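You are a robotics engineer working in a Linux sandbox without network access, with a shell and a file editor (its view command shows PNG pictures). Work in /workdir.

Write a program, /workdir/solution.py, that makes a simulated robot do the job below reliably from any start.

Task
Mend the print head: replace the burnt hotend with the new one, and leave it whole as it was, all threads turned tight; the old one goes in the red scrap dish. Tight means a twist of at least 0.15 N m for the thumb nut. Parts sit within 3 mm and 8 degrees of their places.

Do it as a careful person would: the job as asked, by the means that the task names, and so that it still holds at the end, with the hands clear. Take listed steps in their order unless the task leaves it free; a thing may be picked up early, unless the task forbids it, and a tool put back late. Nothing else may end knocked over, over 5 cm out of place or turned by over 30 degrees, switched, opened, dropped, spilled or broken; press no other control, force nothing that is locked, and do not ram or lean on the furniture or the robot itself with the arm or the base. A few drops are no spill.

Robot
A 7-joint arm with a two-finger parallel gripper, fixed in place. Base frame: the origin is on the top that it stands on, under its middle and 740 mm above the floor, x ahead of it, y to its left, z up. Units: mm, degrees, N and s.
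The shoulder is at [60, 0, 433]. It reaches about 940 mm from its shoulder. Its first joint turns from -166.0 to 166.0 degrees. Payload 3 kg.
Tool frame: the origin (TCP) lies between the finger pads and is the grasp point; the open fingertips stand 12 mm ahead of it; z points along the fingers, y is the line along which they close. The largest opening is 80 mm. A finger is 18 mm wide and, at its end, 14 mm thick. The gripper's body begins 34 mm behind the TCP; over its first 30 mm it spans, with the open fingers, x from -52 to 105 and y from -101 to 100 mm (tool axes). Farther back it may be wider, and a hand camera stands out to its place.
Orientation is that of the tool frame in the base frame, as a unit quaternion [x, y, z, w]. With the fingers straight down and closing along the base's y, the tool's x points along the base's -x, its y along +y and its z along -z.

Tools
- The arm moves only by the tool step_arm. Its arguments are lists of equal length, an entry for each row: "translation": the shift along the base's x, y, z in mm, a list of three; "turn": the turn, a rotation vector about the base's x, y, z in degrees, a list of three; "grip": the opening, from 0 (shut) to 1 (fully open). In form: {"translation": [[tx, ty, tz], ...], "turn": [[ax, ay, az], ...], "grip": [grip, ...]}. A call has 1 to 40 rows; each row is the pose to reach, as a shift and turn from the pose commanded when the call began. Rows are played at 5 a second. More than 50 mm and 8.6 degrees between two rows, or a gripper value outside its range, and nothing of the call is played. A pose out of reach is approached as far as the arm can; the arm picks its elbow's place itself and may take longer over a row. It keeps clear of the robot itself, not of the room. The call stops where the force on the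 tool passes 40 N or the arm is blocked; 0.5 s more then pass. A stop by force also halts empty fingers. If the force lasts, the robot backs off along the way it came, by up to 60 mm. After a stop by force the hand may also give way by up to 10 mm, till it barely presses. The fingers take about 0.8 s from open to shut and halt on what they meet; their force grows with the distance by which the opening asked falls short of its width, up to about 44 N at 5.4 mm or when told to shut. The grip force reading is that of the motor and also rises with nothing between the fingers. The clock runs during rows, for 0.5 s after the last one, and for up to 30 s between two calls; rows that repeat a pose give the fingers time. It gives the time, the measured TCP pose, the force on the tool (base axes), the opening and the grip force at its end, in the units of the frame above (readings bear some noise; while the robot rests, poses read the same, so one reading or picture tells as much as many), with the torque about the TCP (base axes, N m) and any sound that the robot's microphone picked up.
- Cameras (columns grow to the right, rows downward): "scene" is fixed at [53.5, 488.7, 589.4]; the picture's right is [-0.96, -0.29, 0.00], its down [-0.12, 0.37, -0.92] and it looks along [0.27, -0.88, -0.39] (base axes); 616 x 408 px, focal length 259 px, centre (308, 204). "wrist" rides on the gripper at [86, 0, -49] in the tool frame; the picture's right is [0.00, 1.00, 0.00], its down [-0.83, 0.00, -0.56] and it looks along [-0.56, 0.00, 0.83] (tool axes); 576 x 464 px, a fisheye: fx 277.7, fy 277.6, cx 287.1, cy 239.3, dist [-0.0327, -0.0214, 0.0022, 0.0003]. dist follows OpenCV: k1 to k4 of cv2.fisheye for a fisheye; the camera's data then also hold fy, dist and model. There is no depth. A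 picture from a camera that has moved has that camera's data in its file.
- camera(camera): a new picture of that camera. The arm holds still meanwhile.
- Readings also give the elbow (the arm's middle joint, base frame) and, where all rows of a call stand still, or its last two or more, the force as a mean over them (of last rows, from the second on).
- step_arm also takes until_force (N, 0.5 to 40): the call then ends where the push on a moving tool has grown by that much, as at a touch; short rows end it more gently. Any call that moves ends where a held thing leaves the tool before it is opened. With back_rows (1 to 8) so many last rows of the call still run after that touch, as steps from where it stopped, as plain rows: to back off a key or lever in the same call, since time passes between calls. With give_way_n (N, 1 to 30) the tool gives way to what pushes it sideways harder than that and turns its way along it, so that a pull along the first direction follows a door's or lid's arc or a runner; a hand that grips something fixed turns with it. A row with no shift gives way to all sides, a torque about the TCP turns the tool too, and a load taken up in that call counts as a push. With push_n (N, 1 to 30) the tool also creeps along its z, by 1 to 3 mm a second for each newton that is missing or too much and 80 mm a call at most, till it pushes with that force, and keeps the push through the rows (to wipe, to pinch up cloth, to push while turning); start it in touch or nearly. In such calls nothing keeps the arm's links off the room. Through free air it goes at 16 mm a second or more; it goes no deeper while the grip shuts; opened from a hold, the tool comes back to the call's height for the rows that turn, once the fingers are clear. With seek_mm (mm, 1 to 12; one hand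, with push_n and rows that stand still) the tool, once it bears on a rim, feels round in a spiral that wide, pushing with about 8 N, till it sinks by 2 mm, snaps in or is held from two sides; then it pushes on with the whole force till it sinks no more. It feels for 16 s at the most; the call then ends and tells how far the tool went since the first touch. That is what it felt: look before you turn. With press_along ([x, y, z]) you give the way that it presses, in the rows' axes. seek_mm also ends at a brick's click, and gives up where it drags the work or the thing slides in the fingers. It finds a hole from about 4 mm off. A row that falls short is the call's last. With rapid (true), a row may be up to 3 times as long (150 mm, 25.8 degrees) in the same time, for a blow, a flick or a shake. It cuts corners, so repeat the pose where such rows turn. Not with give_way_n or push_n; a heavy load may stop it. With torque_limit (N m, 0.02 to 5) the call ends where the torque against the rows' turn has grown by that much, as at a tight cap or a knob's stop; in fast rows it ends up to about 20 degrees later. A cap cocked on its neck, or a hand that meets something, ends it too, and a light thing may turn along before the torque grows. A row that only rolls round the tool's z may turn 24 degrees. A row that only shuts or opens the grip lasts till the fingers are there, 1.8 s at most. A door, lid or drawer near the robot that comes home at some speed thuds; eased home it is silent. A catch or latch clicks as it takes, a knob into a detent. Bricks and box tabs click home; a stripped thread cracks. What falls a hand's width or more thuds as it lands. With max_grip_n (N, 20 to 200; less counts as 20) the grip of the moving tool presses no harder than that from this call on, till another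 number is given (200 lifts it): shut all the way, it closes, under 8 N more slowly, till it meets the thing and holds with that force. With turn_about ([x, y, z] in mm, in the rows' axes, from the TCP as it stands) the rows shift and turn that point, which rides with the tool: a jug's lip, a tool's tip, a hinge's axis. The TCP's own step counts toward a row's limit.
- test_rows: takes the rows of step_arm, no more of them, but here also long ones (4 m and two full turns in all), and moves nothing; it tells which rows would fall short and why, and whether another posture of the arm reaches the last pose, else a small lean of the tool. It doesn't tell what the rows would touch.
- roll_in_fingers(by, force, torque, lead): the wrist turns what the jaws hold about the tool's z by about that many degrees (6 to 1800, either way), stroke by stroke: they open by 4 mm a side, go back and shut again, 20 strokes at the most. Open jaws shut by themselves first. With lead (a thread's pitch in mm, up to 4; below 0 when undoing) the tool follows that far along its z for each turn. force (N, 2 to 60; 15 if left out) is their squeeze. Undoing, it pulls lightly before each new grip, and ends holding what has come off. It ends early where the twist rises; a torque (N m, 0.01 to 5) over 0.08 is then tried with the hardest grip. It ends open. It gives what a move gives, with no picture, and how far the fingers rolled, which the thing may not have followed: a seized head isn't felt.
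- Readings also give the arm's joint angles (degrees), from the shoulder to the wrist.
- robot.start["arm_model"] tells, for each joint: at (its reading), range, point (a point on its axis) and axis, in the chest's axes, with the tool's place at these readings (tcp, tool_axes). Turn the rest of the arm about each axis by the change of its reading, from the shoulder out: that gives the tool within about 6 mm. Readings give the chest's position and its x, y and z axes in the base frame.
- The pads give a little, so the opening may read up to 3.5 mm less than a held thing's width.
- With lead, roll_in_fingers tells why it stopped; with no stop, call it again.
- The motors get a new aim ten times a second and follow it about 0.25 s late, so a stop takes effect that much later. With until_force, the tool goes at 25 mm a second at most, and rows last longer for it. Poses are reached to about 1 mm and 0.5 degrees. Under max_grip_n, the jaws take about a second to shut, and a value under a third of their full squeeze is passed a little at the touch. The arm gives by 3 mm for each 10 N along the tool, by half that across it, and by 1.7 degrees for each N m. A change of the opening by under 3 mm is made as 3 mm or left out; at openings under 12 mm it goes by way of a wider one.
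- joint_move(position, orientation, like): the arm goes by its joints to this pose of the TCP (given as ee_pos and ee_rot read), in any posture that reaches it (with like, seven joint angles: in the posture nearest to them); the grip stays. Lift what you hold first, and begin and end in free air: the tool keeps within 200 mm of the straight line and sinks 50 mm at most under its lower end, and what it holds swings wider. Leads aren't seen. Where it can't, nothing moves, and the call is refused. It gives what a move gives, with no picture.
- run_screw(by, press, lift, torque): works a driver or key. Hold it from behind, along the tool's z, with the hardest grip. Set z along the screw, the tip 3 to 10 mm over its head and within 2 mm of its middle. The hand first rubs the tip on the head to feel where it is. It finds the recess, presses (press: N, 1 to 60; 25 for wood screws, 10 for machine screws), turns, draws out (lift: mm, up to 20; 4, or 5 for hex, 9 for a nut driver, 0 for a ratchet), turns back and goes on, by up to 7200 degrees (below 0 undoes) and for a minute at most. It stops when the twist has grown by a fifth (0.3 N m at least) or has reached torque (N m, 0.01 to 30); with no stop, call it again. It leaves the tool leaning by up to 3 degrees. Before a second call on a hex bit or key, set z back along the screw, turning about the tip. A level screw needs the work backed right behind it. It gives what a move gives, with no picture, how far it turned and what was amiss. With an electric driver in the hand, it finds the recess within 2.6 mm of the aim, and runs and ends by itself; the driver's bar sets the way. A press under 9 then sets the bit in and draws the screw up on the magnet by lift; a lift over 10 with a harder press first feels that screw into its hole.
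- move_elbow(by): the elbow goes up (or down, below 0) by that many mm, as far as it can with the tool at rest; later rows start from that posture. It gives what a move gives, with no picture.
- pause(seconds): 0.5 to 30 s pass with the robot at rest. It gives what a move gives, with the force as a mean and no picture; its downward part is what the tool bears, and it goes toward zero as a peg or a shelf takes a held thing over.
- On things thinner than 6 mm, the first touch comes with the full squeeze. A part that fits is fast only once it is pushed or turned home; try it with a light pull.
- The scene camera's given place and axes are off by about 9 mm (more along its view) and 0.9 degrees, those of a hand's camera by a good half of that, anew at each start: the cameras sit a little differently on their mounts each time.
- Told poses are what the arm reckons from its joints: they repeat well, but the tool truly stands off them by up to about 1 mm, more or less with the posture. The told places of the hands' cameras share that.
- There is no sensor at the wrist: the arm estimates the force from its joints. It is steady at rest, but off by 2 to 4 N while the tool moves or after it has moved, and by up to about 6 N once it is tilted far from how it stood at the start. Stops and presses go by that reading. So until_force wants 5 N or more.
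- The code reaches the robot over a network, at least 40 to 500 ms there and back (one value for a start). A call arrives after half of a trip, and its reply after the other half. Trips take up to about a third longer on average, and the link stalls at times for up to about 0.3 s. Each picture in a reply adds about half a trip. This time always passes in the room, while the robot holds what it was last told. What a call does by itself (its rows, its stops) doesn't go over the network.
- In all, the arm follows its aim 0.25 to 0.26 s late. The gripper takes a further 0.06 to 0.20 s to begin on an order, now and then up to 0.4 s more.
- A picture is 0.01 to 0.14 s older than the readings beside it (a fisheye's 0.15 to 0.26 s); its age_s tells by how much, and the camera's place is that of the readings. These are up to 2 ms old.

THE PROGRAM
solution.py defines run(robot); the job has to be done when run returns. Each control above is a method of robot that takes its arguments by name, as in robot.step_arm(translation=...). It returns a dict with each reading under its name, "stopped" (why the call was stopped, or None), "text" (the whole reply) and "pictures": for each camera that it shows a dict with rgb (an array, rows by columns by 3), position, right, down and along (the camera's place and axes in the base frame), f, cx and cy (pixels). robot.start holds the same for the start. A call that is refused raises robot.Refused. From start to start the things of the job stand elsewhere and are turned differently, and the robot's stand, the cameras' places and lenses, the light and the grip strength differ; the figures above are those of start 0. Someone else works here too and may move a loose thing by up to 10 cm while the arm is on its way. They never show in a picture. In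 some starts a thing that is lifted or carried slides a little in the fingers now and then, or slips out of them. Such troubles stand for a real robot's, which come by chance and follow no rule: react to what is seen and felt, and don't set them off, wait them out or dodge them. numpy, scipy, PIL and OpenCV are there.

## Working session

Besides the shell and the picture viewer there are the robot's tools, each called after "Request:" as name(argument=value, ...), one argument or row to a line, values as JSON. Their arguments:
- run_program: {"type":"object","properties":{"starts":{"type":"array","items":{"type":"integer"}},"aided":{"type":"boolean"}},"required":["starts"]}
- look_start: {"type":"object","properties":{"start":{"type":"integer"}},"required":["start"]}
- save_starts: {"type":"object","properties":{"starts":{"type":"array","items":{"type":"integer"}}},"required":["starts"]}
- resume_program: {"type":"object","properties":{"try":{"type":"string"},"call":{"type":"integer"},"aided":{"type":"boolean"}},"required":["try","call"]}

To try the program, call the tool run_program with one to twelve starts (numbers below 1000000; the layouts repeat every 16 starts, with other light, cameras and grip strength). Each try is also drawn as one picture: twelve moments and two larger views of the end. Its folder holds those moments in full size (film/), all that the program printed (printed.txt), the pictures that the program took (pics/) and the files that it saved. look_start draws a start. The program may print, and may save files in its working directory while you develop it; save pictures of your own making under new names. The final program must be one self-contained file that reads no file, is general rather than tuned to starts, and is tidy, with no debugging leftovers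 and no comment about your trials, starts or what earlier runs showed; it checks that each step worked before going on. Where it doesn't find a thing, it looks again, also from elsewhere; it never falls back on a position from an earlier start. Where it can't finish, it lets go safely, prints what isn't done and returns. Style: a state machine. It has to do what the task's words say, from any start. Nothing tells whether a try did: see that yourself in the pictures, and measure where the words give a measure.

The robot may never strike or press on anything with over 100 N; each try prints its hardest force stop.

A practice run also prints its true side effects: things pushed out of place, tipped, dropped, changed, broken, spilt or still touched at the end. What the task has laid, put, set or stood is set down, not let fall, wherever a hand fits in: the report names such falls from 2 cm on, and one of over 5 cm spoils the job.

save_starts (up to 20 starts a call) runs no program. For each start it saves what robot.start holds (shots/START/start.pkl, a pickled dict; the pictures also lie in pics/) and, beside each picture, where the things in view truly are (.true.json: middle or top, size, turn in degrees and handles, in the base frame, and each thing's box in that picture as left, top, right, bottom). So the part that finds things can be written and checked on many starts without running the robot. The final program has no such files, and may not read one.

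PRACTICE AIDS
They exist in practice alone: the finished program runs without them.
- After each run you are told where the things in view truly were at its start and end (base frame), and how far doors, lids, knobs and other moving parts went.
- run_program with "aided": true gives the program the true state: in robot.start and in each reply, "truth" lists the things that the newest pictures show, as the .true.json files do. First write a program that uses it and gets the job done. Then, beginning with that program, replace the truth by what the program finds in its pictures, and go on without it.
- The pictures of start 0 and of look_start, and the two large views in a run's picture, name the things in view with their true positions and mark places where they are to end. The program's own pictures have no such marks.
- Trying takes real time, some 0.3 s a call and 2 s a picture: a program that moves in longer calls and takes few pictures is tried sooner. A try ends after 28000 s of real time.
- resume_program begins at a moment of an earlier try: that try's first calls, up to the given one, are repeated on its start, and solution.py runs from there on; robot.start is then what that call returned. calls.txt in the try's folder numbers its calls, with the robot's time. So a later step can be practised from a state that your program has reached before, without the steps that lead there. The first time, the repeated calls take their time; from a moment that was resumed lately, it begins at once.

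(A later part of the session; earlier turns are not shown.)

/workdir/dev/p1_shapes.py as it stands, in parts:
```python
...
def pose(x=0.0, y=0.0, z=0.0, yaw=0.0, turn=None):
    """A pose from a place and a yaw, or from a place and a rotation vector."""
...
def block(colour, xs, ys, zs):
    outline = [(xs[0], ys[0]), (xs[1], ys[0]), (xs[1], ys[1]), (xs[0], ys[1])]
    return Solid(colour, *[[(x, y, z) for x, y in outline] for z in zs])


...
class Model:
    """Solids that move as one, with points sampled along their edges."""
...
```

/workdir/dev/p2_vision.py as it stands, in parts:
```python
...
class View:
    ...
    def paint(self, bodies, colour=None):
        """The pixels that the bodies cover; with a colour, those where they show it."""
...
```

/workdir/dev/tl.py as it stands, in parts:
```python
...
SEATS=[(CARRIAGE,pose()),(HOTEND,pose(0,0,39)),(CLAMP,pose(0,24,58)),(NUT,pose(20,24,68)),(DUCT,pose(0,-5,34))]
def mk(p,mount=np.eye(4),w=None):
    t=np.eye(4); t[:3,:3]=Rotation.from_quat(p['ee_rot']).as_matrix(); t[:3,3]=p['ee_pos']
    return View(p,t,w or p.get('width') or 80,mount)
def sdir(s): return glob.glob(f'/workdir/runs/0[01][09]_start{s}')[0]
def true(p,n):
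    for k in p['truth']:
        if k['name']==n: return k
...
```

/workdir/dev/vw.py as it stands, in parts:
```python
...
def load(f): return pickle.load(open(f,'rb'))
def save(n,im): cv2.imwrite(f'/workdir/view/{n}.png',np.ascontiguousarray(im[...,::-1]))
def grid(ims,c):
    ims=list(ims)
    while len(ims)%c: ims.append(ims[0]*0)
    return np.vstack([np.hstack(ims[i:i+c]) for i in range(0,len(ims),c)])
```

```bash
cd /workdir; cat dev/p2_vision.py; cat dev/tl.py; cat dev/t1.py
```

```text
# ---------------------------------------------------------------- pictures

class View:
    """A wrist picture, with the pose and the opening of the tool that took it."""

    FIELD = 1.02            # the lens shows this many radians around its axis
    BODY_Z = -31.0          # the gripper's body hides what lies behind this plane
    BODY_X = 30.0

    def __init__(self, picture, tool, opening, mount):
        self.lens = picture
        self.tool = tool
        self.fingers = (finger_model(opening), tool)
        self.told = np.eye(4)
        self.told[:3] = np.column_stack(
            [picture[key] for key in ("right", "down", "along", "position")])
        self.frame = self.told @ mount
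        rgb = picture["rgb"].astype(np.float32)
        self.brightness = np.percentile(rgb.max(2), 70)
        self.image = cv2.GaussianBlur(rgb, (0, 0), 0.6) * np.float32(150 / max(self.brightness, 20))
        self.shape = rgb.shape[:2]
        self._colours = None

    @property
    def eye(self):
        return self.frame[:3, 3]

    def _bent(self, angle):
        k, square = self.lens["dist"], angle * angle
        return angle * (1 + square * (k[0] + square * (k[1] + square * (k[2] + square * k[3]))))

    def project(self, points):
        x, y, z = np.moveaxis((np.asarray(points, float) - self.eye) @ self.frame[:3, :3], -1, 0)
        radius = np.maximum(np.hypot(x, y), 1e-9)
        scale = self._bent(np.minimum(np.arctan2(radius, z), 1.5)) / radius
        return np.stack([self.lens["cx"] + self.lens["f"] * x * scale,
                         self.lens["cy"] + self.lens["fy"] * y * scale], -1)

    def rays(self, pixels):
        pixels = np.asarray(pixels, float)
        x = (pixels[..., 0] - self.lens["cx"]) / self.lens["f"]
        y = (pixels[..., 1] - self.lens["cy"]) / self.lens["fy"]
        radius = np.maximum(np.hypot(x, y), 1e-9)
        angles = np.linspace(0, 1.5, 600)
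        angle = np.interp(radius, self._bent(angles), angles)
        local = np.stack([x / radius * np.sin(angle), y / radius * np.sin(angle), np.cos(angle)], -1)
        return local @ self.frame[:3, :3].T

    def at_height(self, pixels, height):
        """Where the pixels' rays come down to a level plane."""
        rays = self.rays(pixels)
        return self.eye + rays * (height - self.eye[2]) / np.minimum(rays[..., 2:], -1e-3)

    def in_field(self, points):
        """Which points lie in the picture and not behind the gripper's body."""
        sight = points - self.eye
        sight = sight / np.linalg.norm(sight, axis=-1, keepdims=True)
        pixels = self.project(points)
        eye = carry(inverse(self.tool), self.eye)
        body_normal = self.tool[:3, :3] @ (self.BODY_Z - eye[2], 0, eye[0] - self.BODY_X)
        return ((sight @ self.frame[:3, 2] > np.cos(self.FIELD)) & (sight @ body_normal > 0)
                & (pixels > 3).all(-1) & (pixels < np.array(self.shape[::-1]) - 4).all(-1))

    def hidden(self, points, bodies):
        """Which points lie behind the fingers or behind one of the (model, pose) bodies."""
        hidden = np.zeros(len(points), bool)
        for model, frame in [self.fingers, *bodies]:
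            back = inverse(frame)
            hidden |= model.hides(carry(back, points), carry(back, self.eye))
        return hidden

    def paint(self, bodies, colour=None):
        """The pixels that the bodies cover; with a colour, those where they show it."""
        canvas = np.zeros(self.shape, np.uint8)
        layers = []
        for model, frame in bodies:
            for solid in model.solids:
                corners = carry(frame, solid.corners)
                layers.append((corners[:, 2].max(), colour in (None, solid.colour), corners))
        for _, shown, corners in sorted(layers, key=lambda layer: layer[0]):
            outline = cv2.convexHull((self.project(corners) * 16).astype(np.int32))
            cv2.fillConvexPoly(canvas, outline, int(shown), shift=4)
        return canvas.astype(bool)

    def sample(self, image, pixels, method=cv2.INTER_LINEAR):
        pixels = pixels.astype(np.float32)
        return cv2.remap(image, pixels[..., 0], pixels[..., 1], method)

    @property
    def colours(self):
        """Masks of the table and of the parts' colours, judged against the table's hue."""
        if self._colours is None:
            self._colours = self._classify()
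        return self._colours

    def _classify(self):
        grid = np.dstack(np.meshgrid(np.arange(self.shape[1]), np.arange(self.shape[0])))
        valid = self.in_field(self.eye + self.rays(grid) * 100) & ~self.paint([self.fingers])
        smooth = cv2.GaussianBlur(self.image, (0, 0), 0.8)
        red, green, blue = np.moveaxis(np.log(smooth + 6), -1, 0)
        value = smooth.max(2)
        warm, sandy = red - green, green - blue
        brown = valid & (warm > 0.15) & (warm < 0.55) & (sandy > 0.15) & (sandy < 0.7) & (value > 40)
        if brown.sum() > 2000:
            warm, sandy = warm - np.median(warm[brown]), sandy - np.median(sandy[brown])
        else:
            valid &= False
        self.warm, self.sandy = warm, sandy
        lit = valid & (value > 22)
        return {
            "valid": valid,
            "table": lit & (np.abs(warm) < 0.17) & (sandy > -0.18) & (sandy < 0.4),
            "red": lit & (warm > 0.45) & (sandy < 0.12),
            "orange": lit & (warm > 0.25) & (sandy > 0.22),
            "yellow": lit & (warm < 0.05) & (sandy > 0.42) & (value > 45),
            "blue": lit & (warm + sandy < -1.15),
            "black": valid & (value < 70),
        }


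# ---------------------------------------------------------------- fitting models to edges

def find_edges(view, points, tangents, reach):
    """Search across projected model edges for edges in the picture.

    Gives each edge's offset in pixels, its weight (0 where none was found), and how the
    offset changes when the point moves.
    """
    pixels = view.project(points)
    jacobian = np.stack([view.project(points + 0.01 * axis) - pixels for axis in np.eye(3)], -1) * 100
    along = np.einsum("nij,nj->ni", jacobian, tangents)
    length = np.linalg.norm(along, axis=1)
    along /= np.maximum(length, 1e-9)[:, None]
    across = np.column_stack([-along[:, 1], along[:, 0]])
    steps = np.arange(-reach - 1, reach + 1.01, 0.25)
    line = pixels[:, None] + across[:, None] * steps[None, :, None]
    profile = sum(view.sample(view.image, line + side * along[:, None], cv2.INTER_CUBIC)
                  for side in (-1, 0, 1)) / 3
    contrast = np.linalg.norm(profile[:, 4:] - profile[:, :-4], axis=2)
    before, middle, after = contrast[:, :-2], contrast[:, 1:-1], contrast[:, 2:]
    steps = steps[3:-3]
    merit = ((middle >= before) & (middle > after)) * middle * np.exp(-(steps / reach) ** 2 / 0.72)
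    best = np.arange(len(points)), merit.argmax(1)
    bend = np.minimum(before[best] - 2 * middle[best] + after[best], -1e-6)
    offset = steps[best[1]] + 0.125 * (before[best] - after[best]) / bend
    found = (merit[best] > 0) & (middle[best] > 6) & (length > 0.25 * np.median(length))
    weight = found * np.minimum(1, middle[best] / 20)
    return np.where(found, offset, 0), weight, np.einsum("ni,nij->nj", across, jacobian)


def edges_in_view(view, model, frame, others):
    """The model's edge points that show in a view, with their tangents."""
    index = model.edges_seen(carry(inverse(frame), view.eye))
    points = carry(frame, model.points[index])
    shown = view.in_field(points) & ~view.hidden(points, others)
    return points[shown], model.tangents[index][shown] @ frame[:3, :3].T


def robust_step(rows, offsets, weights, stiffness, drift, reach):
    """A weighted least squares step that ignores stray edges and respects a prior."""
    step = np.zeros(rows.shape[1])
    for _ in range(6):
        trust = (weights / EDGE_NOISE) ** 2 / (1 + ((offsets - rows @ step) / (reach / 4)) ** 2)
        step = np.linalg.solve(rows.T @ (rows * trust[:, None]) + np.diag(stiffness),
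                               rows.T @ (trust * offsets) - stiffness * drift)
    return step


def nudged(frame, step, pivot):
    """A pose shifted by step[:3] and turned by step[3:] about a pivot, in outer axes."""
    return pose(*(pivot + step[:3]), turn=step[3:]) @ pose(*-pivot) @ frame


EDGE_NOISE = 1.0            # pixels; generous, as neighbouring edge points err together
ON_TABLE = (5, 5, 0.3, 0.05, 0.05, 10)


def align(view, model, frame, slack, others=(), reaches=(4, 3, 2, 1.5, 1.5)):
    """Fit a model's pose to a view; slack is how far it may shift and turn (base axes).

    Gives the pose and the share of the model's visible edges that the picture confirms.
    """
    stiffness, drift, support = 1 / np.square(slack), np.zeros(6), 0.0
    for reach in reaches:
        points, tangents = edges_in_view(view, model, frame, others)
        if len(points) < 15:
            return frame, 0.0
        offsets, weights, slopes = find_edges(view, points, tangents, reach)
        pivot = carry(frame, model.middle)
        rows = np.hstack([slopes, np.radians(np.cross(points - pivot, slopes))])
        step = robust_step(rows, offsets, weights, stiffness, drift, reach)
        frame, drift = nudged(frame, step, pivot), drift + step
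        support = np.mean((weights > 0) * np.exp(-((offsets - rows @ step) / 0.8) ** 2))
    return frame, support


def calibrate(views, bodies, head, mount, reaches):
    """Fit the head's pose and the camera's seat on the hand to several views together.

    The bodies are (model, pose) pairs in the head's frame. Each view may also be a little
    off in place, as the arm is. Gives the head, the mount and the views' edge support.
    """
    count = 12 + 3 * len(views)
    slack = [20, 20, 0.01, 0.01, 0.01, 20] + [5, 5, 5, 0.7, 0.7, 0.7] + [0.15] * (count - 12)
    stiffness, drift = 1 / np.square(slack), np.zeros(count)
    for reach in reaches:
        placed = [(model, head @ seat) for model, seat in bodies]
        blocks = []
        for number, view in enumerate(views):
            own = slice(12 + 3 * number, 15 + 3 * number)
            view.frame = shifted(view.told @ mount, drift[own])
            seen = [edges_in_view(view, *body, placed[:i] + placed[i + 1:])
                    for i, body in enumerate(placed)]
            points, tangents = map(np.vstack, zip(*seen))
            offsets, weights, slopes = find_edges(view, points, tangents, reach)
            rows = np.zeros((len(points), count))
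            rows[:, :3], rows[:, own] = slopes, -slopes
            rows[:, 3:6] = np.radians(np.cross(points - head[:3, 3], slopes))
            rows[:, 6:9] = -slopes @ view.frame[:3, :3]
            rows[:, 9:12] = -np.radians(np.cross(points - view.eye, slopes)) @ view.frame[:3, :3]
            blocks.append((rows, offsets, weights))
        step = robust_step(*map(np.concatenate, zip(*blocks)), stiffness, drift, reach)
        head = nudged(head, step[:6], head[:3, 3])
        mount = mount @ pose(*step[6:9], turn=step[9:12])
        drift += step
    for view in views:
        view.frame = view.told @ mount
    support = [np.mean((weights > 0) * np.exp(-((offsets - rows @ step) / 0.8) ** 2))
               for rows, offsets, weights in blocks]
    return head, mount, support
import sys,glob,pickle,re,time
sys.path.insert(0,'/workdir/dev')
exec(''.join(open(f'/workdir/dev/{f}').read() for f in sorted(glob.glob('p[123]_*.py',root_dir='/workdir/dev'))))
from vw import load,save,grid
np.set_printoptions(precision=2,suppress=True,linewidth=200)
SEATS=[(CARRIAGE,pose()),(HOTEND,pose(0,0,39)),(CLAMP,pose(0,24,58)),(NUT,pose(20,24,68)),(DUCT,pose(0,-5,34))]
def mk(p,mount=np.eye(4),w=None):
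    t=np.eye(4); t[:3,:3]=Rotation.from_quat(p['ee_rot']).as_matrix(); t[:3,3]=p['ee_pos']
    return View(p,t,w or p.get('width') or 80,mount)
def sdir(s): return glob.glob(f'/workdir/runs/0[01][09]_start{s}')[0]
def true(p,n):
    for k in p['truth']:
        if k['name']==n: return k
def overlay(v,bodies,c=None,half=90,s=4,extra=()):
    c=v.project(carry(bodies[0][1],bodies[0][0].middle) if c is None else c)
    M=np.array([[s,0,(half-c[0])*s],[0,s,(half-c[1])*s]]); im=cv2.warpAffine(v.lens['rgb'],M,(2*half*s,2*half*s),flags=cv2.INTER_CUBIC)
    im=(255*(im/255.)**.7).astype(np.uint8)
    for i,b in enumerate(bodies):
        P,_=edges_in_view(v,*b,list(bodies[:i])+list(bodies[i+1:])+list(extra))
        for a,b in (v.project(P)-c+half)*s: cv2.circle(im,(int(round(a)),int(round(b))),1,(0,255,0),-1)
    return im
from tl import *
res={}; stats={}
for s in range(16):
    if s==7: continue
    P={n:load(f'{sdir(s)}/v_{n}.pkl') for n in('s2','c0','c1','c2','c3')}
    t=true(P['c1'],'hotend clamp'); H0=pose(*t['centre'][:2],0,t['yaw'])@pose(0,-24,0)
    V=[mk(P[n]) for n in P]; t0=time.time()
    H=H0@pose(2,-2,0,2); H,M,sup=calibrate(V[:2],SEATS,H,np.eye(4),(10,8,6,4,3))
    H,M,sup=calibrate(V,SEATS,H,M,(10,8,6,4,3,2,2,1.5,1.5))
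    d=inverse(H0)@H; res[s]=(H,M)
    per=[ (inverse(H)@align(v,CARRIAGE,H,(1,1,1,.01,.01,.01),[(m,H@p) for m,p in SEATS[1:]],(2,1.5,1.5))[0])[:3,3] for v in V[1:]]
    print(s,'head',d[:3,3],round(bearing(d[:3,0]),2),'mount',M[:3,3],turn_between(np.eye(4),M),'sup',np.array(sup),round(time.time()-t0,1),np.ravel(per))
pickle.dump(res,open('cal.pkl','wb'))
```

```bash
cd /workdir; cat dev/base.py; cat dev/e6.py; cat dev/vw.py
```

```text
import numpy as np, cv2, pickle
from scipy.spatial.transform import Rotation as Rot
np.set_printoptions(precision=2, suppress=True, linewidth=200)
CAM_P=np.array([86.,0,-49]); CAM_R=np.array([[0,1,0],[-.829,0,-.559],[-.559,0,.829]]).T
def down(yaw):
    return Rot.from_euler('z',yaw,degrees=True)*Rot.from_quat([0,1,0,0])
class Arm:
    def __init__(s,robot):
        s.r=robot; s.last=robot.start; s.p=np.array(robot.start['ee_pos'],float); s.R=Rot.from_quat(robot.start['ee_rot']); s.g=min(1,robot.start['width']/80); s.n=0; s.log=[]
    def show(s,tag,r):
        s.last=r
        if not getattr(s,"quiet",0): print(tag,'t',r.get('clock'),'p',r.get('ee_pos'),'cmd',s.p,'yaw',np.round((Rot.from_quat(r['ee_rot'])*down(0).inv()).as_rotvec(degrees=True),1),'F',r.get('ft_force'),'M',r.get('moment'),'w',r.get('width'),'gf',r.get('grip_force'),'J7',r['joint angles'][6],'stop',r.get('stopped'), 'snd' if 'sound' in r.get('text','') else '', [k for k in r.get('pictures',{})])
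    def go(s,p=None,R=None,g=None,step=40,astep=8,hold=0,tag='go',**kw):
        p=s.p if p is None else np.array(p,float); R=s.R if R is None else R; g=s.g if g is None else g
        d=p-s.p; rv=(R*s.R.inv()).as_rotvec(degrees=True)
        n=int(max(1,np.ceil(np.linalg.norm(d)/step),np.ceil(np.linalg.norm(rv)/astep)))
        f=[(i+1)/n for i in range(n)]+[1]*hold
        assert len(f)<=40,len(f)
        r=s.r.step_arm(translation=[(d*k).tolist() for k in f],turn=[(rv*k).tolist() for k in f],grip=[float(g)]*len(f),**kw)
        s.g=g
        if r['stopped'] or 'push_n' in kw: s.sync(r); print(r['text'])
        else: s.p=p; s.R=R
        s.show(tag,r); return r
    def sync(s,r):
        s.p=np.array(r['ee_pos'],float); s.R=Rot.from_quat(r['ee_rot'])
    def pic(s,name=None,cam='wrist'):
        r=s.r.camera(camera=cam); p=r['pictures'][cam]
        d=dict(p); d['ee_pos']=r.get('ee_pos',s.last['ee_pos']); d['ee_rot']=r.get('ee_rot',s.last['ee_rot']); d['truth']=r.get('truth'); d['width']=r.get('width')
        name=name or f'{s.n:02d}'; s.n+=1
        pickle.dump(d,open(f'v_{name}.pkl','wb'))
        return d
def cam_pose(eye,target,right):
    a=np.array(target,float)-eye; a/=np.linalg.norm(a); r=np.array(right,float); r-=a*(r@a); r/=np.linalg.norm(r)
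    C=np.array([r,np.cross(a,r),a]).T
    R=C@CAM_R.T
    return np.array(eye)-R@CAM_P, Rot.from_matrix(R)
def thing(r,name):
    t=r['truth']
    if isinstance(t,dict): 
        t=t.get('things',t)
    for k in t:
        if k['name']==name: return k
def fine(a,p,R=None,n=3,tol=.15,**kw):
    p=np.array(p,float); R=a.R if R is None else R
    r=a.go(p,R,**kw)
    for i in range(n):
        e=p-np.array(r['ee_pos'])
        if np.abs(e).max()<tol or r['stopped']: break
        r=a.go(a.p+e,tag='  corr')
    return r
def views(a,c,name,yaws=(90,0,180),dist=120):
    for yaw in yaws:
        R=down(yaw)
        p=np.array(c)+R.apply([.559,0,-.829])*dist-R.apply(CAM_P)
        a.go([a.p[0],a.p[1],max(a.p[2],p[2]+20)]); a.go(p+[0,0,20],R); a.go(p,R,hold=1); a.pic(f'{name}_{yaw}')
    a.go(a.p+[0,0,30])
def run(robot):
    a=Arm(robot); a.quiet=1
    t=thing(robot.start,'hotend clamp'); yaw=t['yaw']; Rz=Rot.from_euler('z',yaw,degrees=True)
    O=np.array(t['centre'])*[1,1,0]-Rz.apply([0,24,0]); az=np.degrees(np.arctan2(O[1],O[0]))
    def polar(r,az,z): return np.array([r*np.cos(np.radians(az)),r*np.sin(np.radians(az)),z])
    a.go([a.p[0],a.p[1],max(a.p[2],300)])
    a.go(polar(450,az-8,300),down(az),hold=1); a.pic('s0')
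    a.go(polar(450,az+15,300),down(az+20),hold=1); a.pic('s1')
    a.go(O+Rz.apply([0,-70,260]),down(yaw+90),hold=1); a.pic('s2')
    a.go(O+Rz.apply([0,-10,180]),hold=1); a.pic('c0')
    a.go(O+Rz.apply([0,10,115]),hold=2); a.pic('c1')
    a.go(O+Rz.apply([15,-5,115]),down(yaw+20),hold=2); a.pic('c2')
    a.go(O+Rz.apply([-15,-5,115]),down(yaw+160),hold=2); a.pic('c3')
    a.go(O+Rz.apply([0,-40,200]),down(yaw+90))
    seen={}
    import glob
    for f in sorted(glob.glob('v_*.pkl')):
        for k in pickle.load(open(f,'rb'))['truth']: seen[k['name']]=k
    for k in robot.start['truth']: seen.setdefault(k['name'],k)
    print(yaw,O,'|'.join(f"{n} {np.round(Rz.inv().apply(np.array(k.get('centre',k.get('top')))-O))[:2]} {k['yaw']-yaw:.0f} h{k['size'][-1]:.0f}" for n,k in seen.items() if n not in('hotend clamp','thumb nut','fan duct','burnt hotend','red scrap dish')))
import numpy as np, cv2, pickle, sys
def proj(pic,P):
    P=np.asarray(P,float)-pic['position']
    x=P@pic['right']; y=P@pic['down']; z=P@pic['along']
    if pic.get('model')=='fisheye':
        r=np.hypot(x,y); th=np.arctan2(r,z); k=pic['dist']; t2=th*th
        td=th*(1+t2*(k[0]+t2*(k[1]+t2*(k[2]+t2*k[3]))))/np.maximum(r,1e-9)
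        return np.stack([pic['cx']+pic['f']*x*td,pic['cy']+pic['fy']*y*td],-1)
    return np.stack([pic['cx']+pic['f']*x/z,pic['cy']+pic['f']*y/z],-1)
def plane(pic,o,ex,ey,w,h,s):
    u,v=np.meshgrid((np.arange(int(w*s))+.5)/s-w/2,h/2-(np.arange(int(h*s))+.5)/s)
    P=np.array(o,float)+u[...,None]*np.array(ex)+v[...,None]*np.array(ey)
    m=proj(pic,P).astype(np.float32)
    return cv2.remap(pic['rgb'],m[...,0],m[...,1],cv2.INTER_CUBIC)
def zoom(pic,P,half=110,s=4,gamma=1):
    u,v=proj(pic,P)
    M=np.array([[s,0,(half-u)*s],[0,s,(half-v)*s]])
    im=cv2.warpAffine(pic['rgb'],M,(2*half*s,2*half*s),flags=cv2.INTER_CUBIC)
    return (255*(im/255.)**gamma).astype(np.uint8)
def load(f): return pickle.load(open(f,'rb'))
def save(n,im): cv2.imwrite(f'/workdir/view/{n}.png',np.ascontiguousarray(im[...,::-1]))
def grid(ims,c):
    ims=list(ims)
    while len(ims)%c: ims.append(ims[0]*0)
    return np.vstack([np.hstack(ims[i:i+c]) for i in range(0,len(ims),c)])
```

```bash
cd /workdir/dev; cat > t2.py <<'E'
from tl import *
ims=[]
for s in (1,6,13,4):
    for n in ('s0','s2','c1'):
        p=load(f'{sdir(s)}/v_{n}.pkl'); ims.append(p['rgb'])
save('a',grid(ims,3))
E
python t2.py; cat ../runs/009_start1/v_c1.pkl | wc -c; python - <<'E'
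import pickle
p=pickle.load(open('/workdir/runs/009_start1/v_s2.pkl','rb'))
for k in p['truth']: print(k)
print({k:v for k,v in p.items() if k not in('rgb','truth')})
E
```

```text
803659
{'name': 'new hotend', 'centre': [17.0, 559.0, 11.0], 'size': [22.0, 68.0, 22.0], 'yaw': -78.0, 'tilt': 0, 'foot_top_z': [0.0, 22.0]}
{'name': 'hotend clamp', 'centre': [164.0, 543.0, 67.0], 'size': [56.0, 16.0, 17.0], 'yaw': 45.0, 'tilt': 0, 'foot_top_z': [58.0, 75.0]}
{'name': 'thumb nut', 'centre': [178.0, 557.0, 78.0], 'size': [24.0, 24.0, 20.0], 'yaw': 45.0, 'tilt': 0, 'foot_top_z': [68.0, 88.0]}
{'name': 'fan duct', 'centre': [184.0, 523.0, 55.0], 'size': [41.0, 30.0, 42.0], 'yaw': 45.0, 'tilt': 0, 'foot_top_z': [34.0, 76.0]}
{'name': 'burnt hotend', 'centre': [181.0, 526.0, 50.0], 'size': [22.0, 68.0, 22.0], 'yaw': 45.0, 'tilt': 0, 'foot_top_z': [39.0, 61.0]}
{'name': 'red scrap dish inside', 'top': [327.0, 551.0, 4.0], 'size': [126.0, 96.0], 'yaw': 60.0}
{'name': 'red scrap dish', 'centre': [327.0, 551.0, 14.0], 'size': [140.0, 110.0, 28.0], 'yaw': 60.0, 'tilt': 0, 'foot_top_z': [0.0, 28.0]}
{'name': 'leaflet', 'centre': [29.0, 830.0, 133.0], 'size': [420.0, 193.0, 265.0], 'yaw': 46.0, 'tilt': 0, 'foot_top_z': [0.0, 265.0]}
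{'position': array([291.5, 415.6, 308.6]), 'right': array([-0.708 , -0.7062, -0.0046]), 'down': array([-0.5852,  0.583 ,  0.5637]), 'along': array([-0.3954,  0.4018, -0.826 ]), 'f': 277.7, 'cx': 287.1, 'cy': 239.3, 'fy': 277.6, 'dist': array([-0.0327, -0.0214,  0.0022,  0.0003]), 'model': 'fisheye', 'age_s': 0.18, 'ee_pos': [231.1, 476.5, 260.1], 'ee_rot': [0.924, -0.383, 0.0, -0.001], 'width': None}
```

View /workdir/view/a.png

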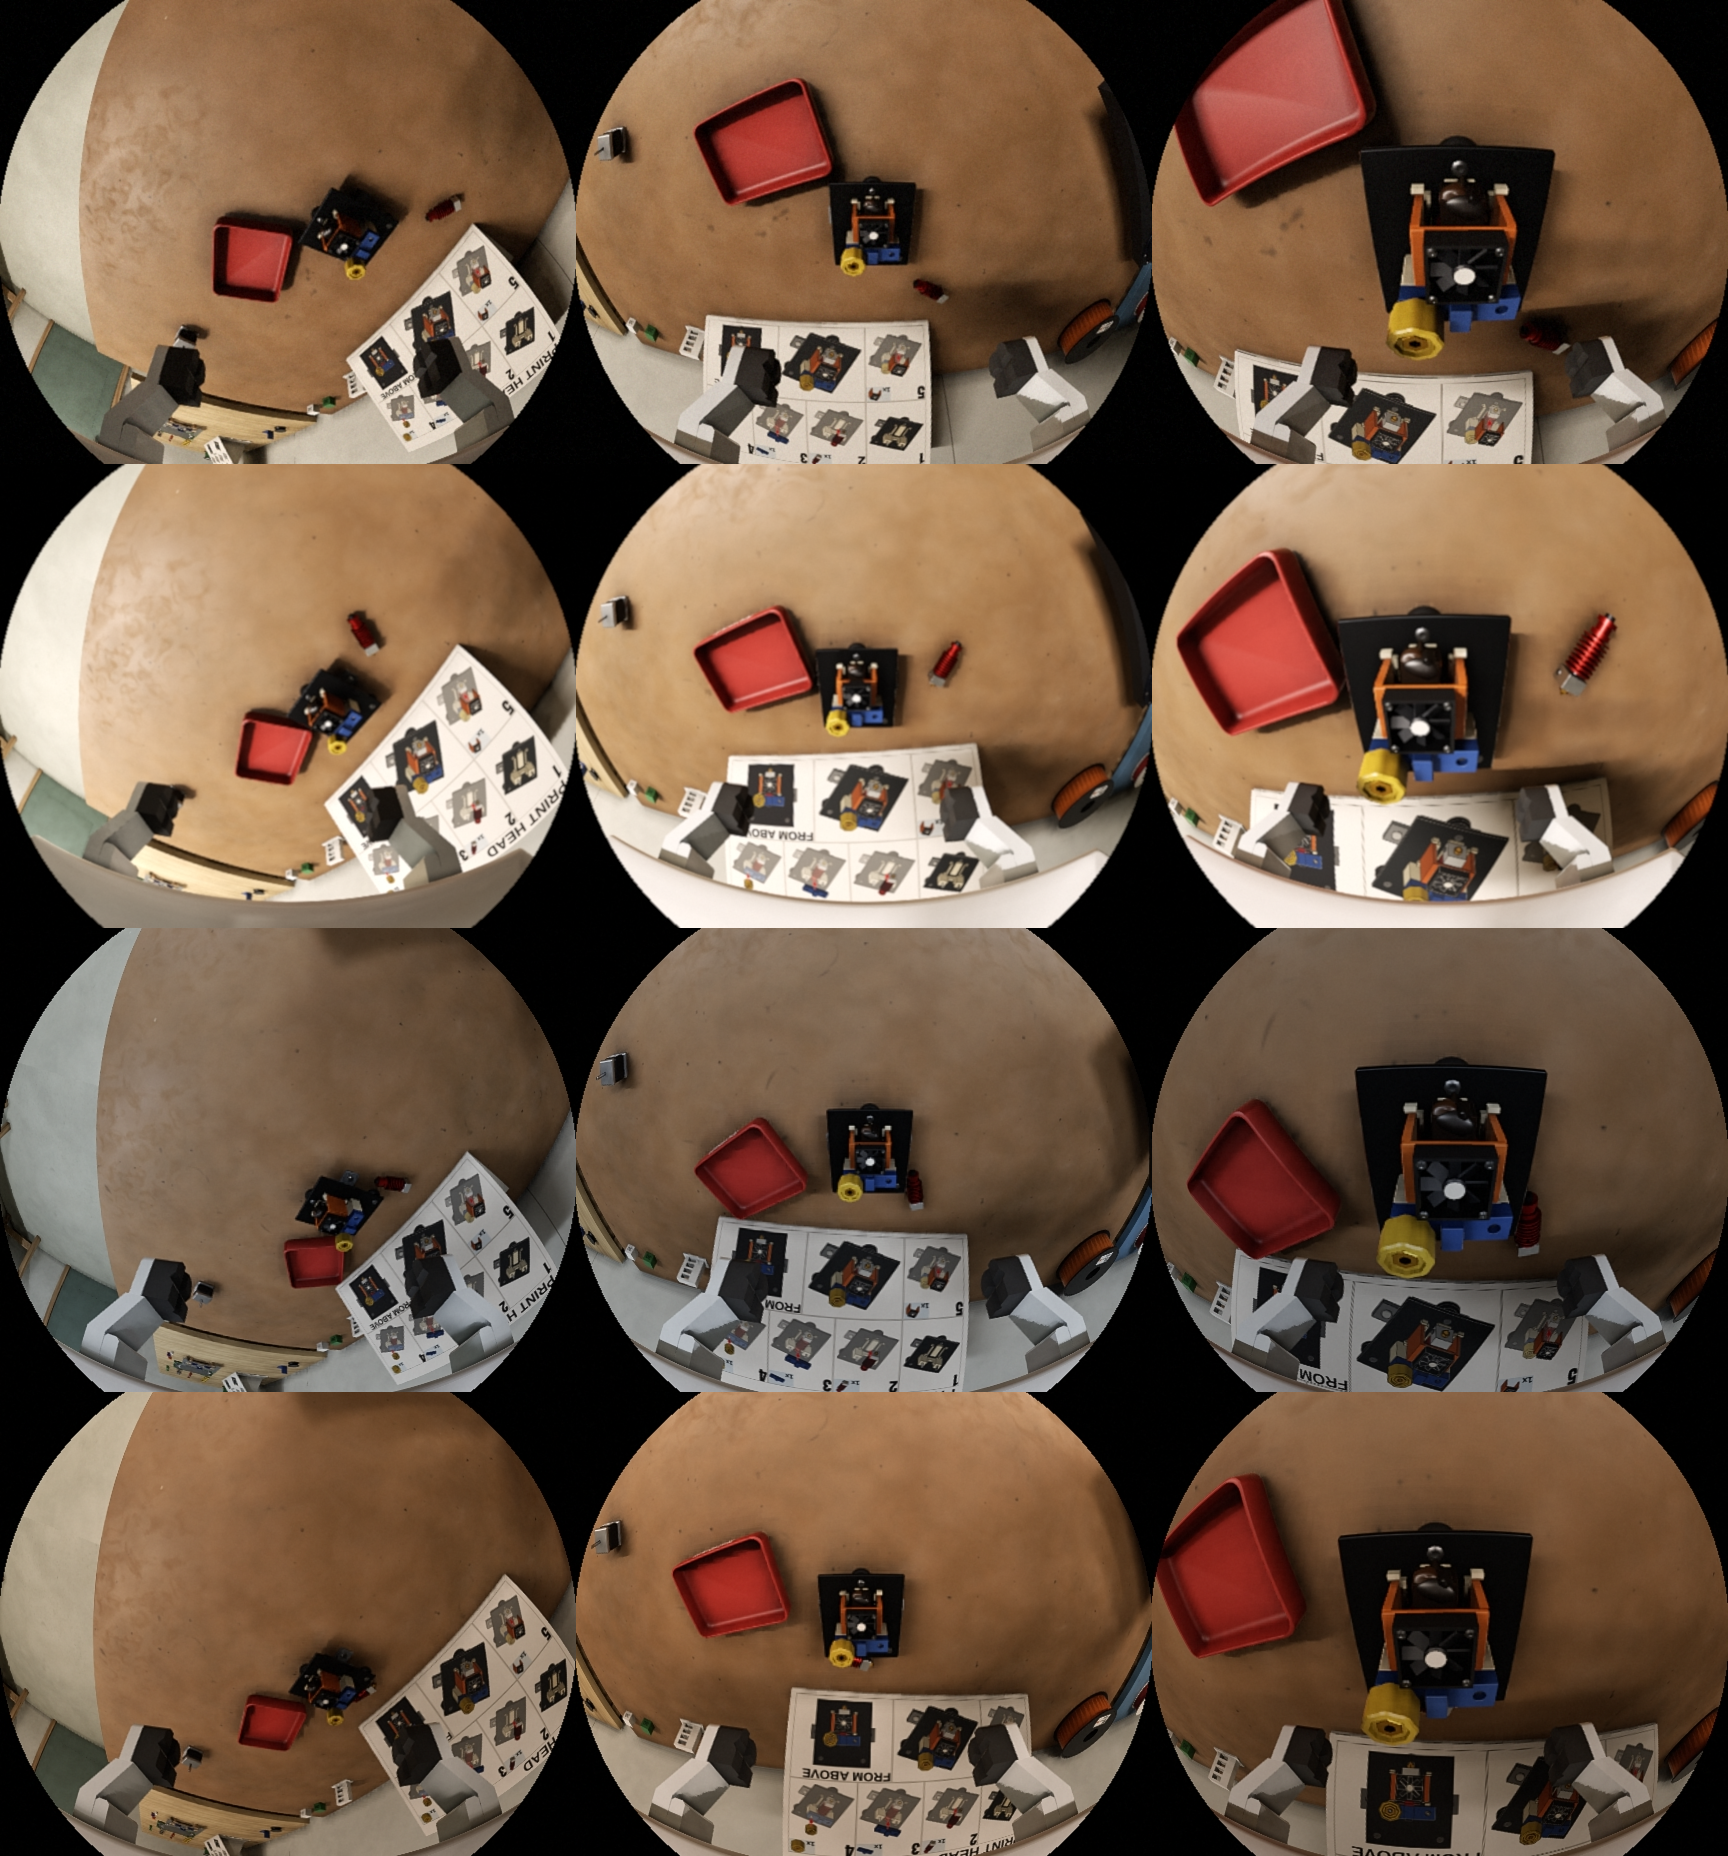

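```bash
cd /workdir; cat dev/e4.py; echo ------; cat dev/e5.py; echo -----; tail -30 runs/007_start14/printed.txt | cut -c1-260; tail -5 runs/007_start14/calls.txt
```

```text
def run(robot):
    a=Arm(robot); a.g=0
    O=np.array([450,244,0.])
    def unwind(y):
        pass
    a.go(a.p+[0,0,30],step=10,max_grip_n=25); a.pic('nut_held')
    a.go(O+[20,0,130],down(200)); a.go(O+[0,-130,130],down(90))
    a.go(O+[0,-130,30]); a.go(O+[0,-130,14],step=2,until_force=6); a.go(g=.5,hold=2); a.go(a.p+[0,0,110]); a.go(g=1)
    views(a,O+[0,-130,10],'nut',(90,),110)
    views(a,O+[0,10,60],'nonut',(90,0,180),115)
    a.go(O+[0,24,120],down(180),g=.4)
    a.go(O+[0,24,74.5],step=10,hold=2); a.pic('c0')
    a.go(g=0,max_grip_n=25,hold=5); a.pic('c1')
    for i in range(3): a.go(a.p+[0,0,3],hold=2,tag='pull')
    a.go(O+[0,24,125],step=10); a.pic('c2')
    a.go(O+[80,-130,125]); a.go(O+[80,-130,26]);  a.go(O+[80,-130,12],step=2,until_force=6); a.go(g=.4,hold=2); a.go(a.p+[0,0,110]); a.go(g=1)
    views(a,O+[80,-130,10],'clamp',(180,90),110)
    views(a,O+[0,10,60],'noclamp',(90,0,180),115)
    a.go(O+[0,-2,120],down(90),g=.45)
    a.go(O+[0,-2,55],step=10,hold=2,until_force=10); a.pic('h0')
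    a.go(g=0,max_grip_n=25,hold=5); a.pic('h1')
    for i in range(3): a.go(a.p+[0,0,3],hold=2,tag='pull')
    a.go(O+[0,-2,125],step=10); a.pic('h2')
    a.go([617,251,125],down(73)); a.go([617,251,30]); a.go([617,251,15],step=2,until_force=6); a.go(g=.45,hold=2); a.go(a.p+[0,0,110]); a.go(g=1); a.pic('dish')
    views(a,O+[0,10,50],'empty',(90,0,180,45),115)
    a.go([241,370,150],down(10))
    views(a,[241,370,11],'new',(10,100,190),115)
------
def run(robot):
    a=Arm(robot); a.quiet=1
    O=np.array([450,244,0.])
    a.go(a.p+[0,0,60]); a.go(O+[0,0,150],down(90))
    r=robot.camera(camera='wrist'); print(r['text']); print(r.keys())
    for i,(p,y) in enumerate([((0,10,90),90),((0,-10,140),90),((0,-40,200),90),((40,60,120),90),((-40,60,120),90),((0,0,200),0),((30,10,90),0),((-30,10,90),180),((30,0,200),180)]):
        a.go([a.p[0],a.p[1],max(a.p[2],120)]); a.go(O+p[:2]+(max(p[2],120),) if 0 else O+[p[0],p[1],max(p[2],120)],down(y)); a.go(O+p,hold=2); a.pic(f'k{i}')
    a.go(O+[0,0,120],down(90))
    rng=np.random.default_rng(0); out=[]
    for i in range(14):
        T=O+[0,0,100]+rng.normal(0,1,3)*[3,3,1]
        a.go(T+[0,0,10]); r=a.go(T,step=2.5); row=[np.array(r['ee_pos'])-T]
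        for k in range(3):
            r=robot.pause(seconds=.5); row.append(np.array(r['ee_pos'])-T)
        out.append(np.concatenate(row))
    print(np.array(out))
    out=[]
    for i in range(14):
        T=O+[0,0,100]+rng.normal(0,1,3)*[3,3,1]
        r=a.go(T,hold=4); row=[np.array(r['ee_pos'])-T]
        for k in range(4):
            r=a.go(a.p+.5*(T-r['ee_pos']),hold=1); row.append(np.array(r['ee_pos'])-T)
        out.append(np.concatenate(row))
    print(np.array(out))
-----
stops so far: 1, the hardest at 44 N
stopped in row 8: the force on the tool changed by as much as was asked; the commanded pose now lies on the row's line, as far along as the tool got
go t 394.2 p [617.5, 251.6, 19.6] cmd [617.5 251.6  19.6] yaw [ 0.1 -0.4 73.2] F [0.7, 0.5, 1.2] M [0.04, 0.02, 0.09] w 20.7 gf 22.9 J7 -33.6 stop stopped in row 8: the force on the tool changed by as much as was asked; the commanded pose now lies on the row's
go t 395.8 p [617.5, 251.6, 19.5] cmd [617.5 251.6  19.6] yaw [ 0.1 -0.4 73.2] F [1.0, 0.5, 0.9] M [0.04, 0.02, 0.09] w 35.8 gf 0.0 J7 -33.6 stop None  []
go t 397.1 p [616.4, 250.9, 129.1] cmd [617.5 251.6 129.6] yaw [ 0.1  0.  73.2] F [0.3, 1.1, 0.4] M [0.1, -0.11, -0.13] w 35.8 gf 0.1 J7 -35.7 stop None  []
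go t 398.5 p [616.7, 251.0, 129.5] cmd [617.5 251.6 129.6] yaw [ 0.1  0.1 73.2] F [0.0, 0.5, 0.8] M [0.14, -0.1, -0.11] w 79.8 gf 0.1 J7 -35.7 stop None  []
go t 399.8 p [616.7, 251.0, 129.5] cmd [617.5 251.6 129.6] yaw [ 0.1  0.1 73.2] F [0.2, 0.4, 0.9] M [0.15, -0.09, -0.11] w 79.8 gf 0.0 J7 -35.7 stop None  []
go t 401.7 p [449.4, 275.5, 116.3] cmd [450.   275.71 116.33] yaw [-0.1  0.3 89.7] F [-0.2, 0.2, 0.1] M [0.16, -0.14, -0.09] w 79.8 gf 0.0 J7 -32.9 stop None  []
go t 402.8 p [449.5, 275.0, 96.3] cmd [450.   275.71  96.33] yaw [-0.1  0.3 89.7] F [-0.6, 1.8, 0.5] M [0.0, -0.17, 0.06] w 79.8 gf 0.1 J7 -31.3 stop None  []
go t 404.1 p [449.9, 275.3, 116.1] cmd [450.   275.71 116.33] yaw [-0.3  0.4 89.7] F [0.5, 0.8, 0.9] M [-0.01, -0.06, -0.06] w 79.8 gf 0.1 J7 -32.8 stop None  []
go t 407.3 p [471.0, 254.0, 116.0] cmd [471.71 254.   116.33] yaw [ 0.1  0.3 -0.1] F [0.9, 2.2, 0.3] M [-0.1, -0.06, -0.07] w 79.8 gf 0.0 J7 33.3 stop None  []
go t 408.4 p [471.5, 254.1, 96.6] cmd [471.71 254.    96.33] yaw [ 0.1  0.3 -0.1] F [-0.4, 2.0, 0.1] M [-0.06, -0.07, -0.06] w 79.8 gf 0.0 J7 33.4 stop None  []
go t 409.9 p [471.1, 254.0, 116.1] cmd [471.71 254.   116.33] yaw [ 0.1  0.3 -0.1] F [0.6, 0.8, 0.0] M [0.02, 0.03, -0.08] w 79.8 gf 0.1 J7 33.3 stop None  []
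go t 415.3 p [428.0, 253.1, 116.4] cmd [428.28 254.   116.33] yaw [   0.4    0.  -180. ] F [1.1, 1.5, 0.5] M [0.04, 0.07, -0.02] w 79.8 gf 0.0 J7 -107.5 stop None  []
go t 416.4 p [427.3, 253.6, 96.3] cmd [428.28 254.    96.33] yaw [ -0.2  -0.  179.8] F [0.4, -0.4, 0.6] M [0.2, -0.12, -0.12] w 79.8 gf 0.1 J7 -104.1 stop None  []
go t 417.6 p [427.8, 253.5, 116.2] cmd [428.28 254.   116.33] yaw [ -0.4  -0.  179.8] F [1.2, 0.8, -1.4] M [0.01, -0.04, -0.05] w 79.8 gf 0.0 J7 -107.2 stop None  []
go t 421.8 p [464.9, 269.3, 115.9] cmd [465.35 269.35 116.33] yaw [ 0.   0.5 44.9] F [-0.1, 1.8, 1.1] M [0.01, -0.24, -0.09] w 79.8 gf 0.1 J7 0.7 stop None  []
go t 422.9 p [465.0, 268.6, 96.8] cmd [465.35 269.35  96.33] yaw [ 0.1  0.4 45. ] F [0.8, 2.8, 0.8] M [-0.19, -0.05, -0.04] w 79.8 gf 0.1 J7 1.4 stop None  []
go t 424.2 p [464.5, 268.3, 125.9] cmd [465.35 269.35 126.33] yaw [ 0.1  0.4 45. ] F [-0.6, 1.2, -0.8] M [-0.04, -0.22, -0.14] w 79.8 gf 0.1 J7 0.1 stop None  []
go t 426.4 p [240.0, 370.2, 150.6] cmd [241. 370. 150.] yaw [-0.1  0.2  9.8] F [1.7, 0.8, -1.0] M [0.06, -0.03, -0.01] w 79.8 gf 0.0 J7 59.8 stop None  []
go t 427.3 p [240.7, 369.7, 150.2] cmd [241. 370. 150.] yaw [ 0.   0.3 10. ] F [1.2, 0.1, -0.8] M [0.21, -0.07, -0.03] w 79.8 gf 0.1 J7 59.2 stop None  []
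go t 428.4 p [262.5, 373.3, 76.9] cmd [262.39 373.77  77.33] yaw [-0.1  0.5 10. ] F [0.7, 2.6, -0.7] M [-0.23, -0.12, 0.02] w 79.8 gf 0.1 J7 59.4 stop None  []
go t 429.6 p [261.8, 373.3, 57.6] cmd [262.39 373.77  57.33] yaw [ 0.   0.3 10. ] F [0.0, 1.8, 0.2] M [-0.02, -0.05, -0.11] w 79.8 gf 0.1 J7 59.7 stop None  []
go t 431.0 p [262.2, 373.2, 77.3] cmd [262.39 373.77  77.33] yaw [-0.1  0.3 10. ] F [1.7, 0.5, 0.0] M [0.23, 0.18, -0.17] w 79.8 gf 0.0 J7 59.3 stop None  []
go t 434.1 p [236.9, 391.4, 77.1] cmd [237.23 391.39  77.33] yaw [ -0.7   0.4 100.2] F [0.1, 2.3, -0.3] M [-0.11, -0.1, -0.01] w 79.8 gf 0.0 J7 -0.3 stop None  []
go t 435.3 p [236.6, 390.7, 57.5] cmd [237.23 391.39  57.33] yaw [-0.5  0.3 99.8] F [1.2, 2.2, -0.9] M [-0.07, 0.02, -0.14] w 79.8 gf 0.0 J7 2.0 stop None  []
go t 436.6 p [237.0, 390.9, 77.5] cmd [237.23 391.39  77.33] yaw [-0.5  0.3 99.8] F [-0.2, 1.4, 0.4] M [-0.06, -0.23, -0.06] w 79.8 gf 0.1 J7 -0.1 stop None  []
go t 439.7 p [219.7, 365.6, 77.5] cmd [219.61 366.23  77.33] yaw [   0.3    0.  -169.8] F [0.4, 0.3, 0.7] M [0.11, -0.01, -0.07] w 79.8 gf 0.0 J7 -71.2 stop None  []
go t 440.8 p [219.0, 365.6, 56.8] cmd [219.61 366.23  57.33] yaw [   0.2    0.  -170. ] F [0.6, 0.6, -0.5] M [0.09, 0.07, 0.0] w 79.8 gf 0.2 J7 -66.3 stop None  []
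go t 442.1 p [219.4, 365.6, 87.6] cmd [219.61 366.23  87.33] yaw [   0.3    0.  -170. ] F [-1.0, 1.7, -1.1] M [-0.04, -0.18, -0.18] w 79.8 gf 0.0 J7 -73.2 stop None  []
170 436.6 s step_arm
171 439.7 s step_arm
172 440.8 s step_arm
173 441.1 s camera
174 442.1 s step_arm
```

```bash
cd /workdir/dev; cat > t3.py <<'E'
from tl import *
cal=pickle.load(open('cal.pkl','rb'))
rows={}
for s in range(16):
    if s in(7,1,6,13): continue
    H,M=cal[s]
    for n in ('s2','c1','c2'):
        p=load(f'{sdir(s)}/v_{n}.pkl'); v=mk(p,M); C=v.colours
        B=[(m,H@q) for m,q in SEATS]
        val=cv2.GaussianBlur(v.image,(0,0),.8).max(2)
        def st(name,m,er=1):
            m=ndimage.binary_erosion(m,iterations=er)&C['valid']
            if m.sum()>20: rows.setdefault(name,[]).append(np.concatenate([np.percentile(a[m],[10,50,90]) for a in(v.warm,v.sandy,val/100)]))
        for c in('orange','yellow','blue','black'): st(c,v.paint(B,c))
        t=true(p,'new hotend')
        if t: st('hot',v.paint([(HOTEND,pose(*t['centre'][:2],0,t['yaw']))],'red')&~v.paint(B),2)
        t=true(p,'red scrap dish')
        if t: st('dish',v.paint([(DISH,pose(*t['centre'][:2],0,t['yaw']))])&~v.paint(B),4)
        st('table',v.paint([(Model([block('x',(-200,50),(-220,-90),(0,1))],50),H)]))
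for k,r in rows.items():
    r=np.array(r); print(k,len(r)); print('  min',r.min(0)); print('  med',np.median(r,0)); print('  max',r.max(0))
E
python t3.py
```

```text
orange 36
  min [ 0.17  0.35  0.4  -0.07  0.25  0.34  0.21  0.75  0.97]
  med [0.26 0.42 0.48 0.15 0.39 0.55 0.78 1.19 1.47]
  max [0.48 0.63 0.72 0.44 0.75 0.85 1.25 1.73 2.17]
yellow 36
  min [-0.17 -0.09 -0.03  0.15  0.65  0.9   0.44  1.05  1.72]
  med [-0.12 -0.05 -0.01  0.34  0.77  1.    0.73  1.54  1.94]
  max [-0.08  0.    0.06  0.48  0.9   1.14  0.9   1.84  2.49]
blue 36
  min [-0.86 -0.78 -0.53 -1.18 -1.07 -0.97  0.22  0.56  0.82]
  med [-0.7  -0.64 -0.45 -1.03 -0.93 -0.82  0.45  0.96  1.12]
  max [-0.64 -0.58 -0.32 -0.94 -0.87 -0.74  0.67  1.35  1.7 ]
black 36
  min [-0.38 -0.31 -0.2  -0.47 -0.39 -0.3   0.05  0.09  0.23]
  med [-0.3  -0.25 -0.09 -0.38 -0.32 -0.19  0.07  0.11  0.31]
  max [-0.26 -0.21  0.   -0.32 -0.28 -0.08  0.1   0.17  0.42]
hot 28
  min [-0.24  0.96  1.28 -0.4  -0.32 -0.18  0.16  0.38  0.62]
  med [ 0.72  1.16  1.45 -0.29 -0.22 -0.03  0.29  0.51  0.96]
  max [ 0.93  1.28  1.58 -0.22 -0.12  0.06  0.6   0.9   1.84]
dish 36
  min [ 0.42  0.77  0.99 -0.28 -0.23 -0.19  0.26  0.78  1.43]
  med [ 0.74  0.91  1.07 -0.23 -0.18 -0.08  0.62  1.35  1.66]
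  max [ 0.86  1.1   1.17 -0.19 -0.1   0.01  0.97  1.57  1.85]
table 36
  min [-0.1  -0.06 -0.03 -0.17 -0.11 -0.06  1.12  1.41  1.49]
  med [-0.06 -0.04 -0.01 -0.08 -0.05 -0.01  1.41  1.51  1.6 ]
  max [-0.04 -0.02  0.03 -0.05 -0.03  0.03  1.62  1.7   1.85]
```

```bash
cd /workdir/dev; python - <<'E'
import pickle,numpy as np
s=pickle.load(open('/workdir/shots/14/start.pkl','rb'))
print(s.keys()); print(s['arm_model']); print(s['text'][:1500])
cal=pickle.load(open('cal.pkl','rb')); np.set_printoptions(precision=4,suppress=True); print(cal[14])
E
grep -n "joints allow" -r ../runs/007_start14/printed.txt | head -3
```

```text
dict_keys(['stopped', 'text', 'clock', 'ee_pos', 'ee_rot', 'ft_force', 'moment', 'width', 'grip_force', 'joint angles', 'elbow', 'chest position', 'chest axes', 'pictures', 'arm_model'])
{'at': [41.66, -14.3, 1.18, 157.36, 0.52, 36.87, 42.44], 'range': [[-164.0, 164.0], [-99.0, 99.0], [-164.0, 164.0], [6.0, 174.0], [-164.0, 164.0], [-33.0, 179.0], [-209.0, 119.0]], 'point': [[60.0, 0.0, 0.0], [60.0, 0.0, 0.0], [1.7, -51.9, 306.2], [60.3, 2.5, 326.6], [278.8, 203.1, 69.2], [278.8, 203.1, 69.2], [343.9, 262.6, -37.7]], 'axis': [[0.0, 0.0, 1.0], [-0.6647, 0.7471, 0.0], [-0.1845, -0.1642, 0.969], [-0.6795, 0.7337, -0.0051], [0.4436, 0.4053, -0.7994], [-0.6741, 0.7386, 0.0004], [0.0006, 0.001, -1.0]], 'slides': [False, False, False, False, False, False, False], 'tcp': [344.0, 262.7, -137.7], 'tool_axes': [[-1.0, 0.001, -0.0006], [0.001, 1.0, 0.001], [0.0006, 0.001, -1.0]]}
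clock: 0.0
ee_pos: [344.1, 262.7, 295.3]
ee_rot: [0.001, 1.0, 0.001, 0.0]
ft_force: [0.1, 0.0, -0.1]
moment: [0.0, 0.01, 0.0]
width: 80.1
grip_force: 0.0
joint angles: [41.7, -14.3, 1.2, 157.4, 0.5, 36.9, 42.4]
elbow: [60.1, 3.1, 759.9]
chest position: [0.0, -0.2, 433.0]
chest axes: [[1.0, -0.0002, 0.0], [0.0002, 1.0, 0.0], [0.0, 0.0, 1.0]]
(array([[  1.    ,   0.0025,  -0.    , 450.3695],
       [ -0.0025,   1.    ,   0.    , 243.3213],
       [  0.    ,  -0.    ,   1.    ,   0.    ],
       [  0.    ,   0.    ,   0.    ,   1.    ]]), array([[ 0.9999, -0.0097,  0.0092, -3.1092],
       [ 0.0098,  0.9999, -0.0083, -3.5855],
       [-0.0091,  0.0084,  0.9999, -0.3484],
       [ 0.    ,  0.    ,  0.    ,  1.    ]]))
14:joints allow a turn about the tool's z of: [250.0, -200.0]
33:joints allow a turn about the tool's z of: [240.0, -190.0]
68:joints allow a turn about the tool's z of: [330.0, -90.0]
```

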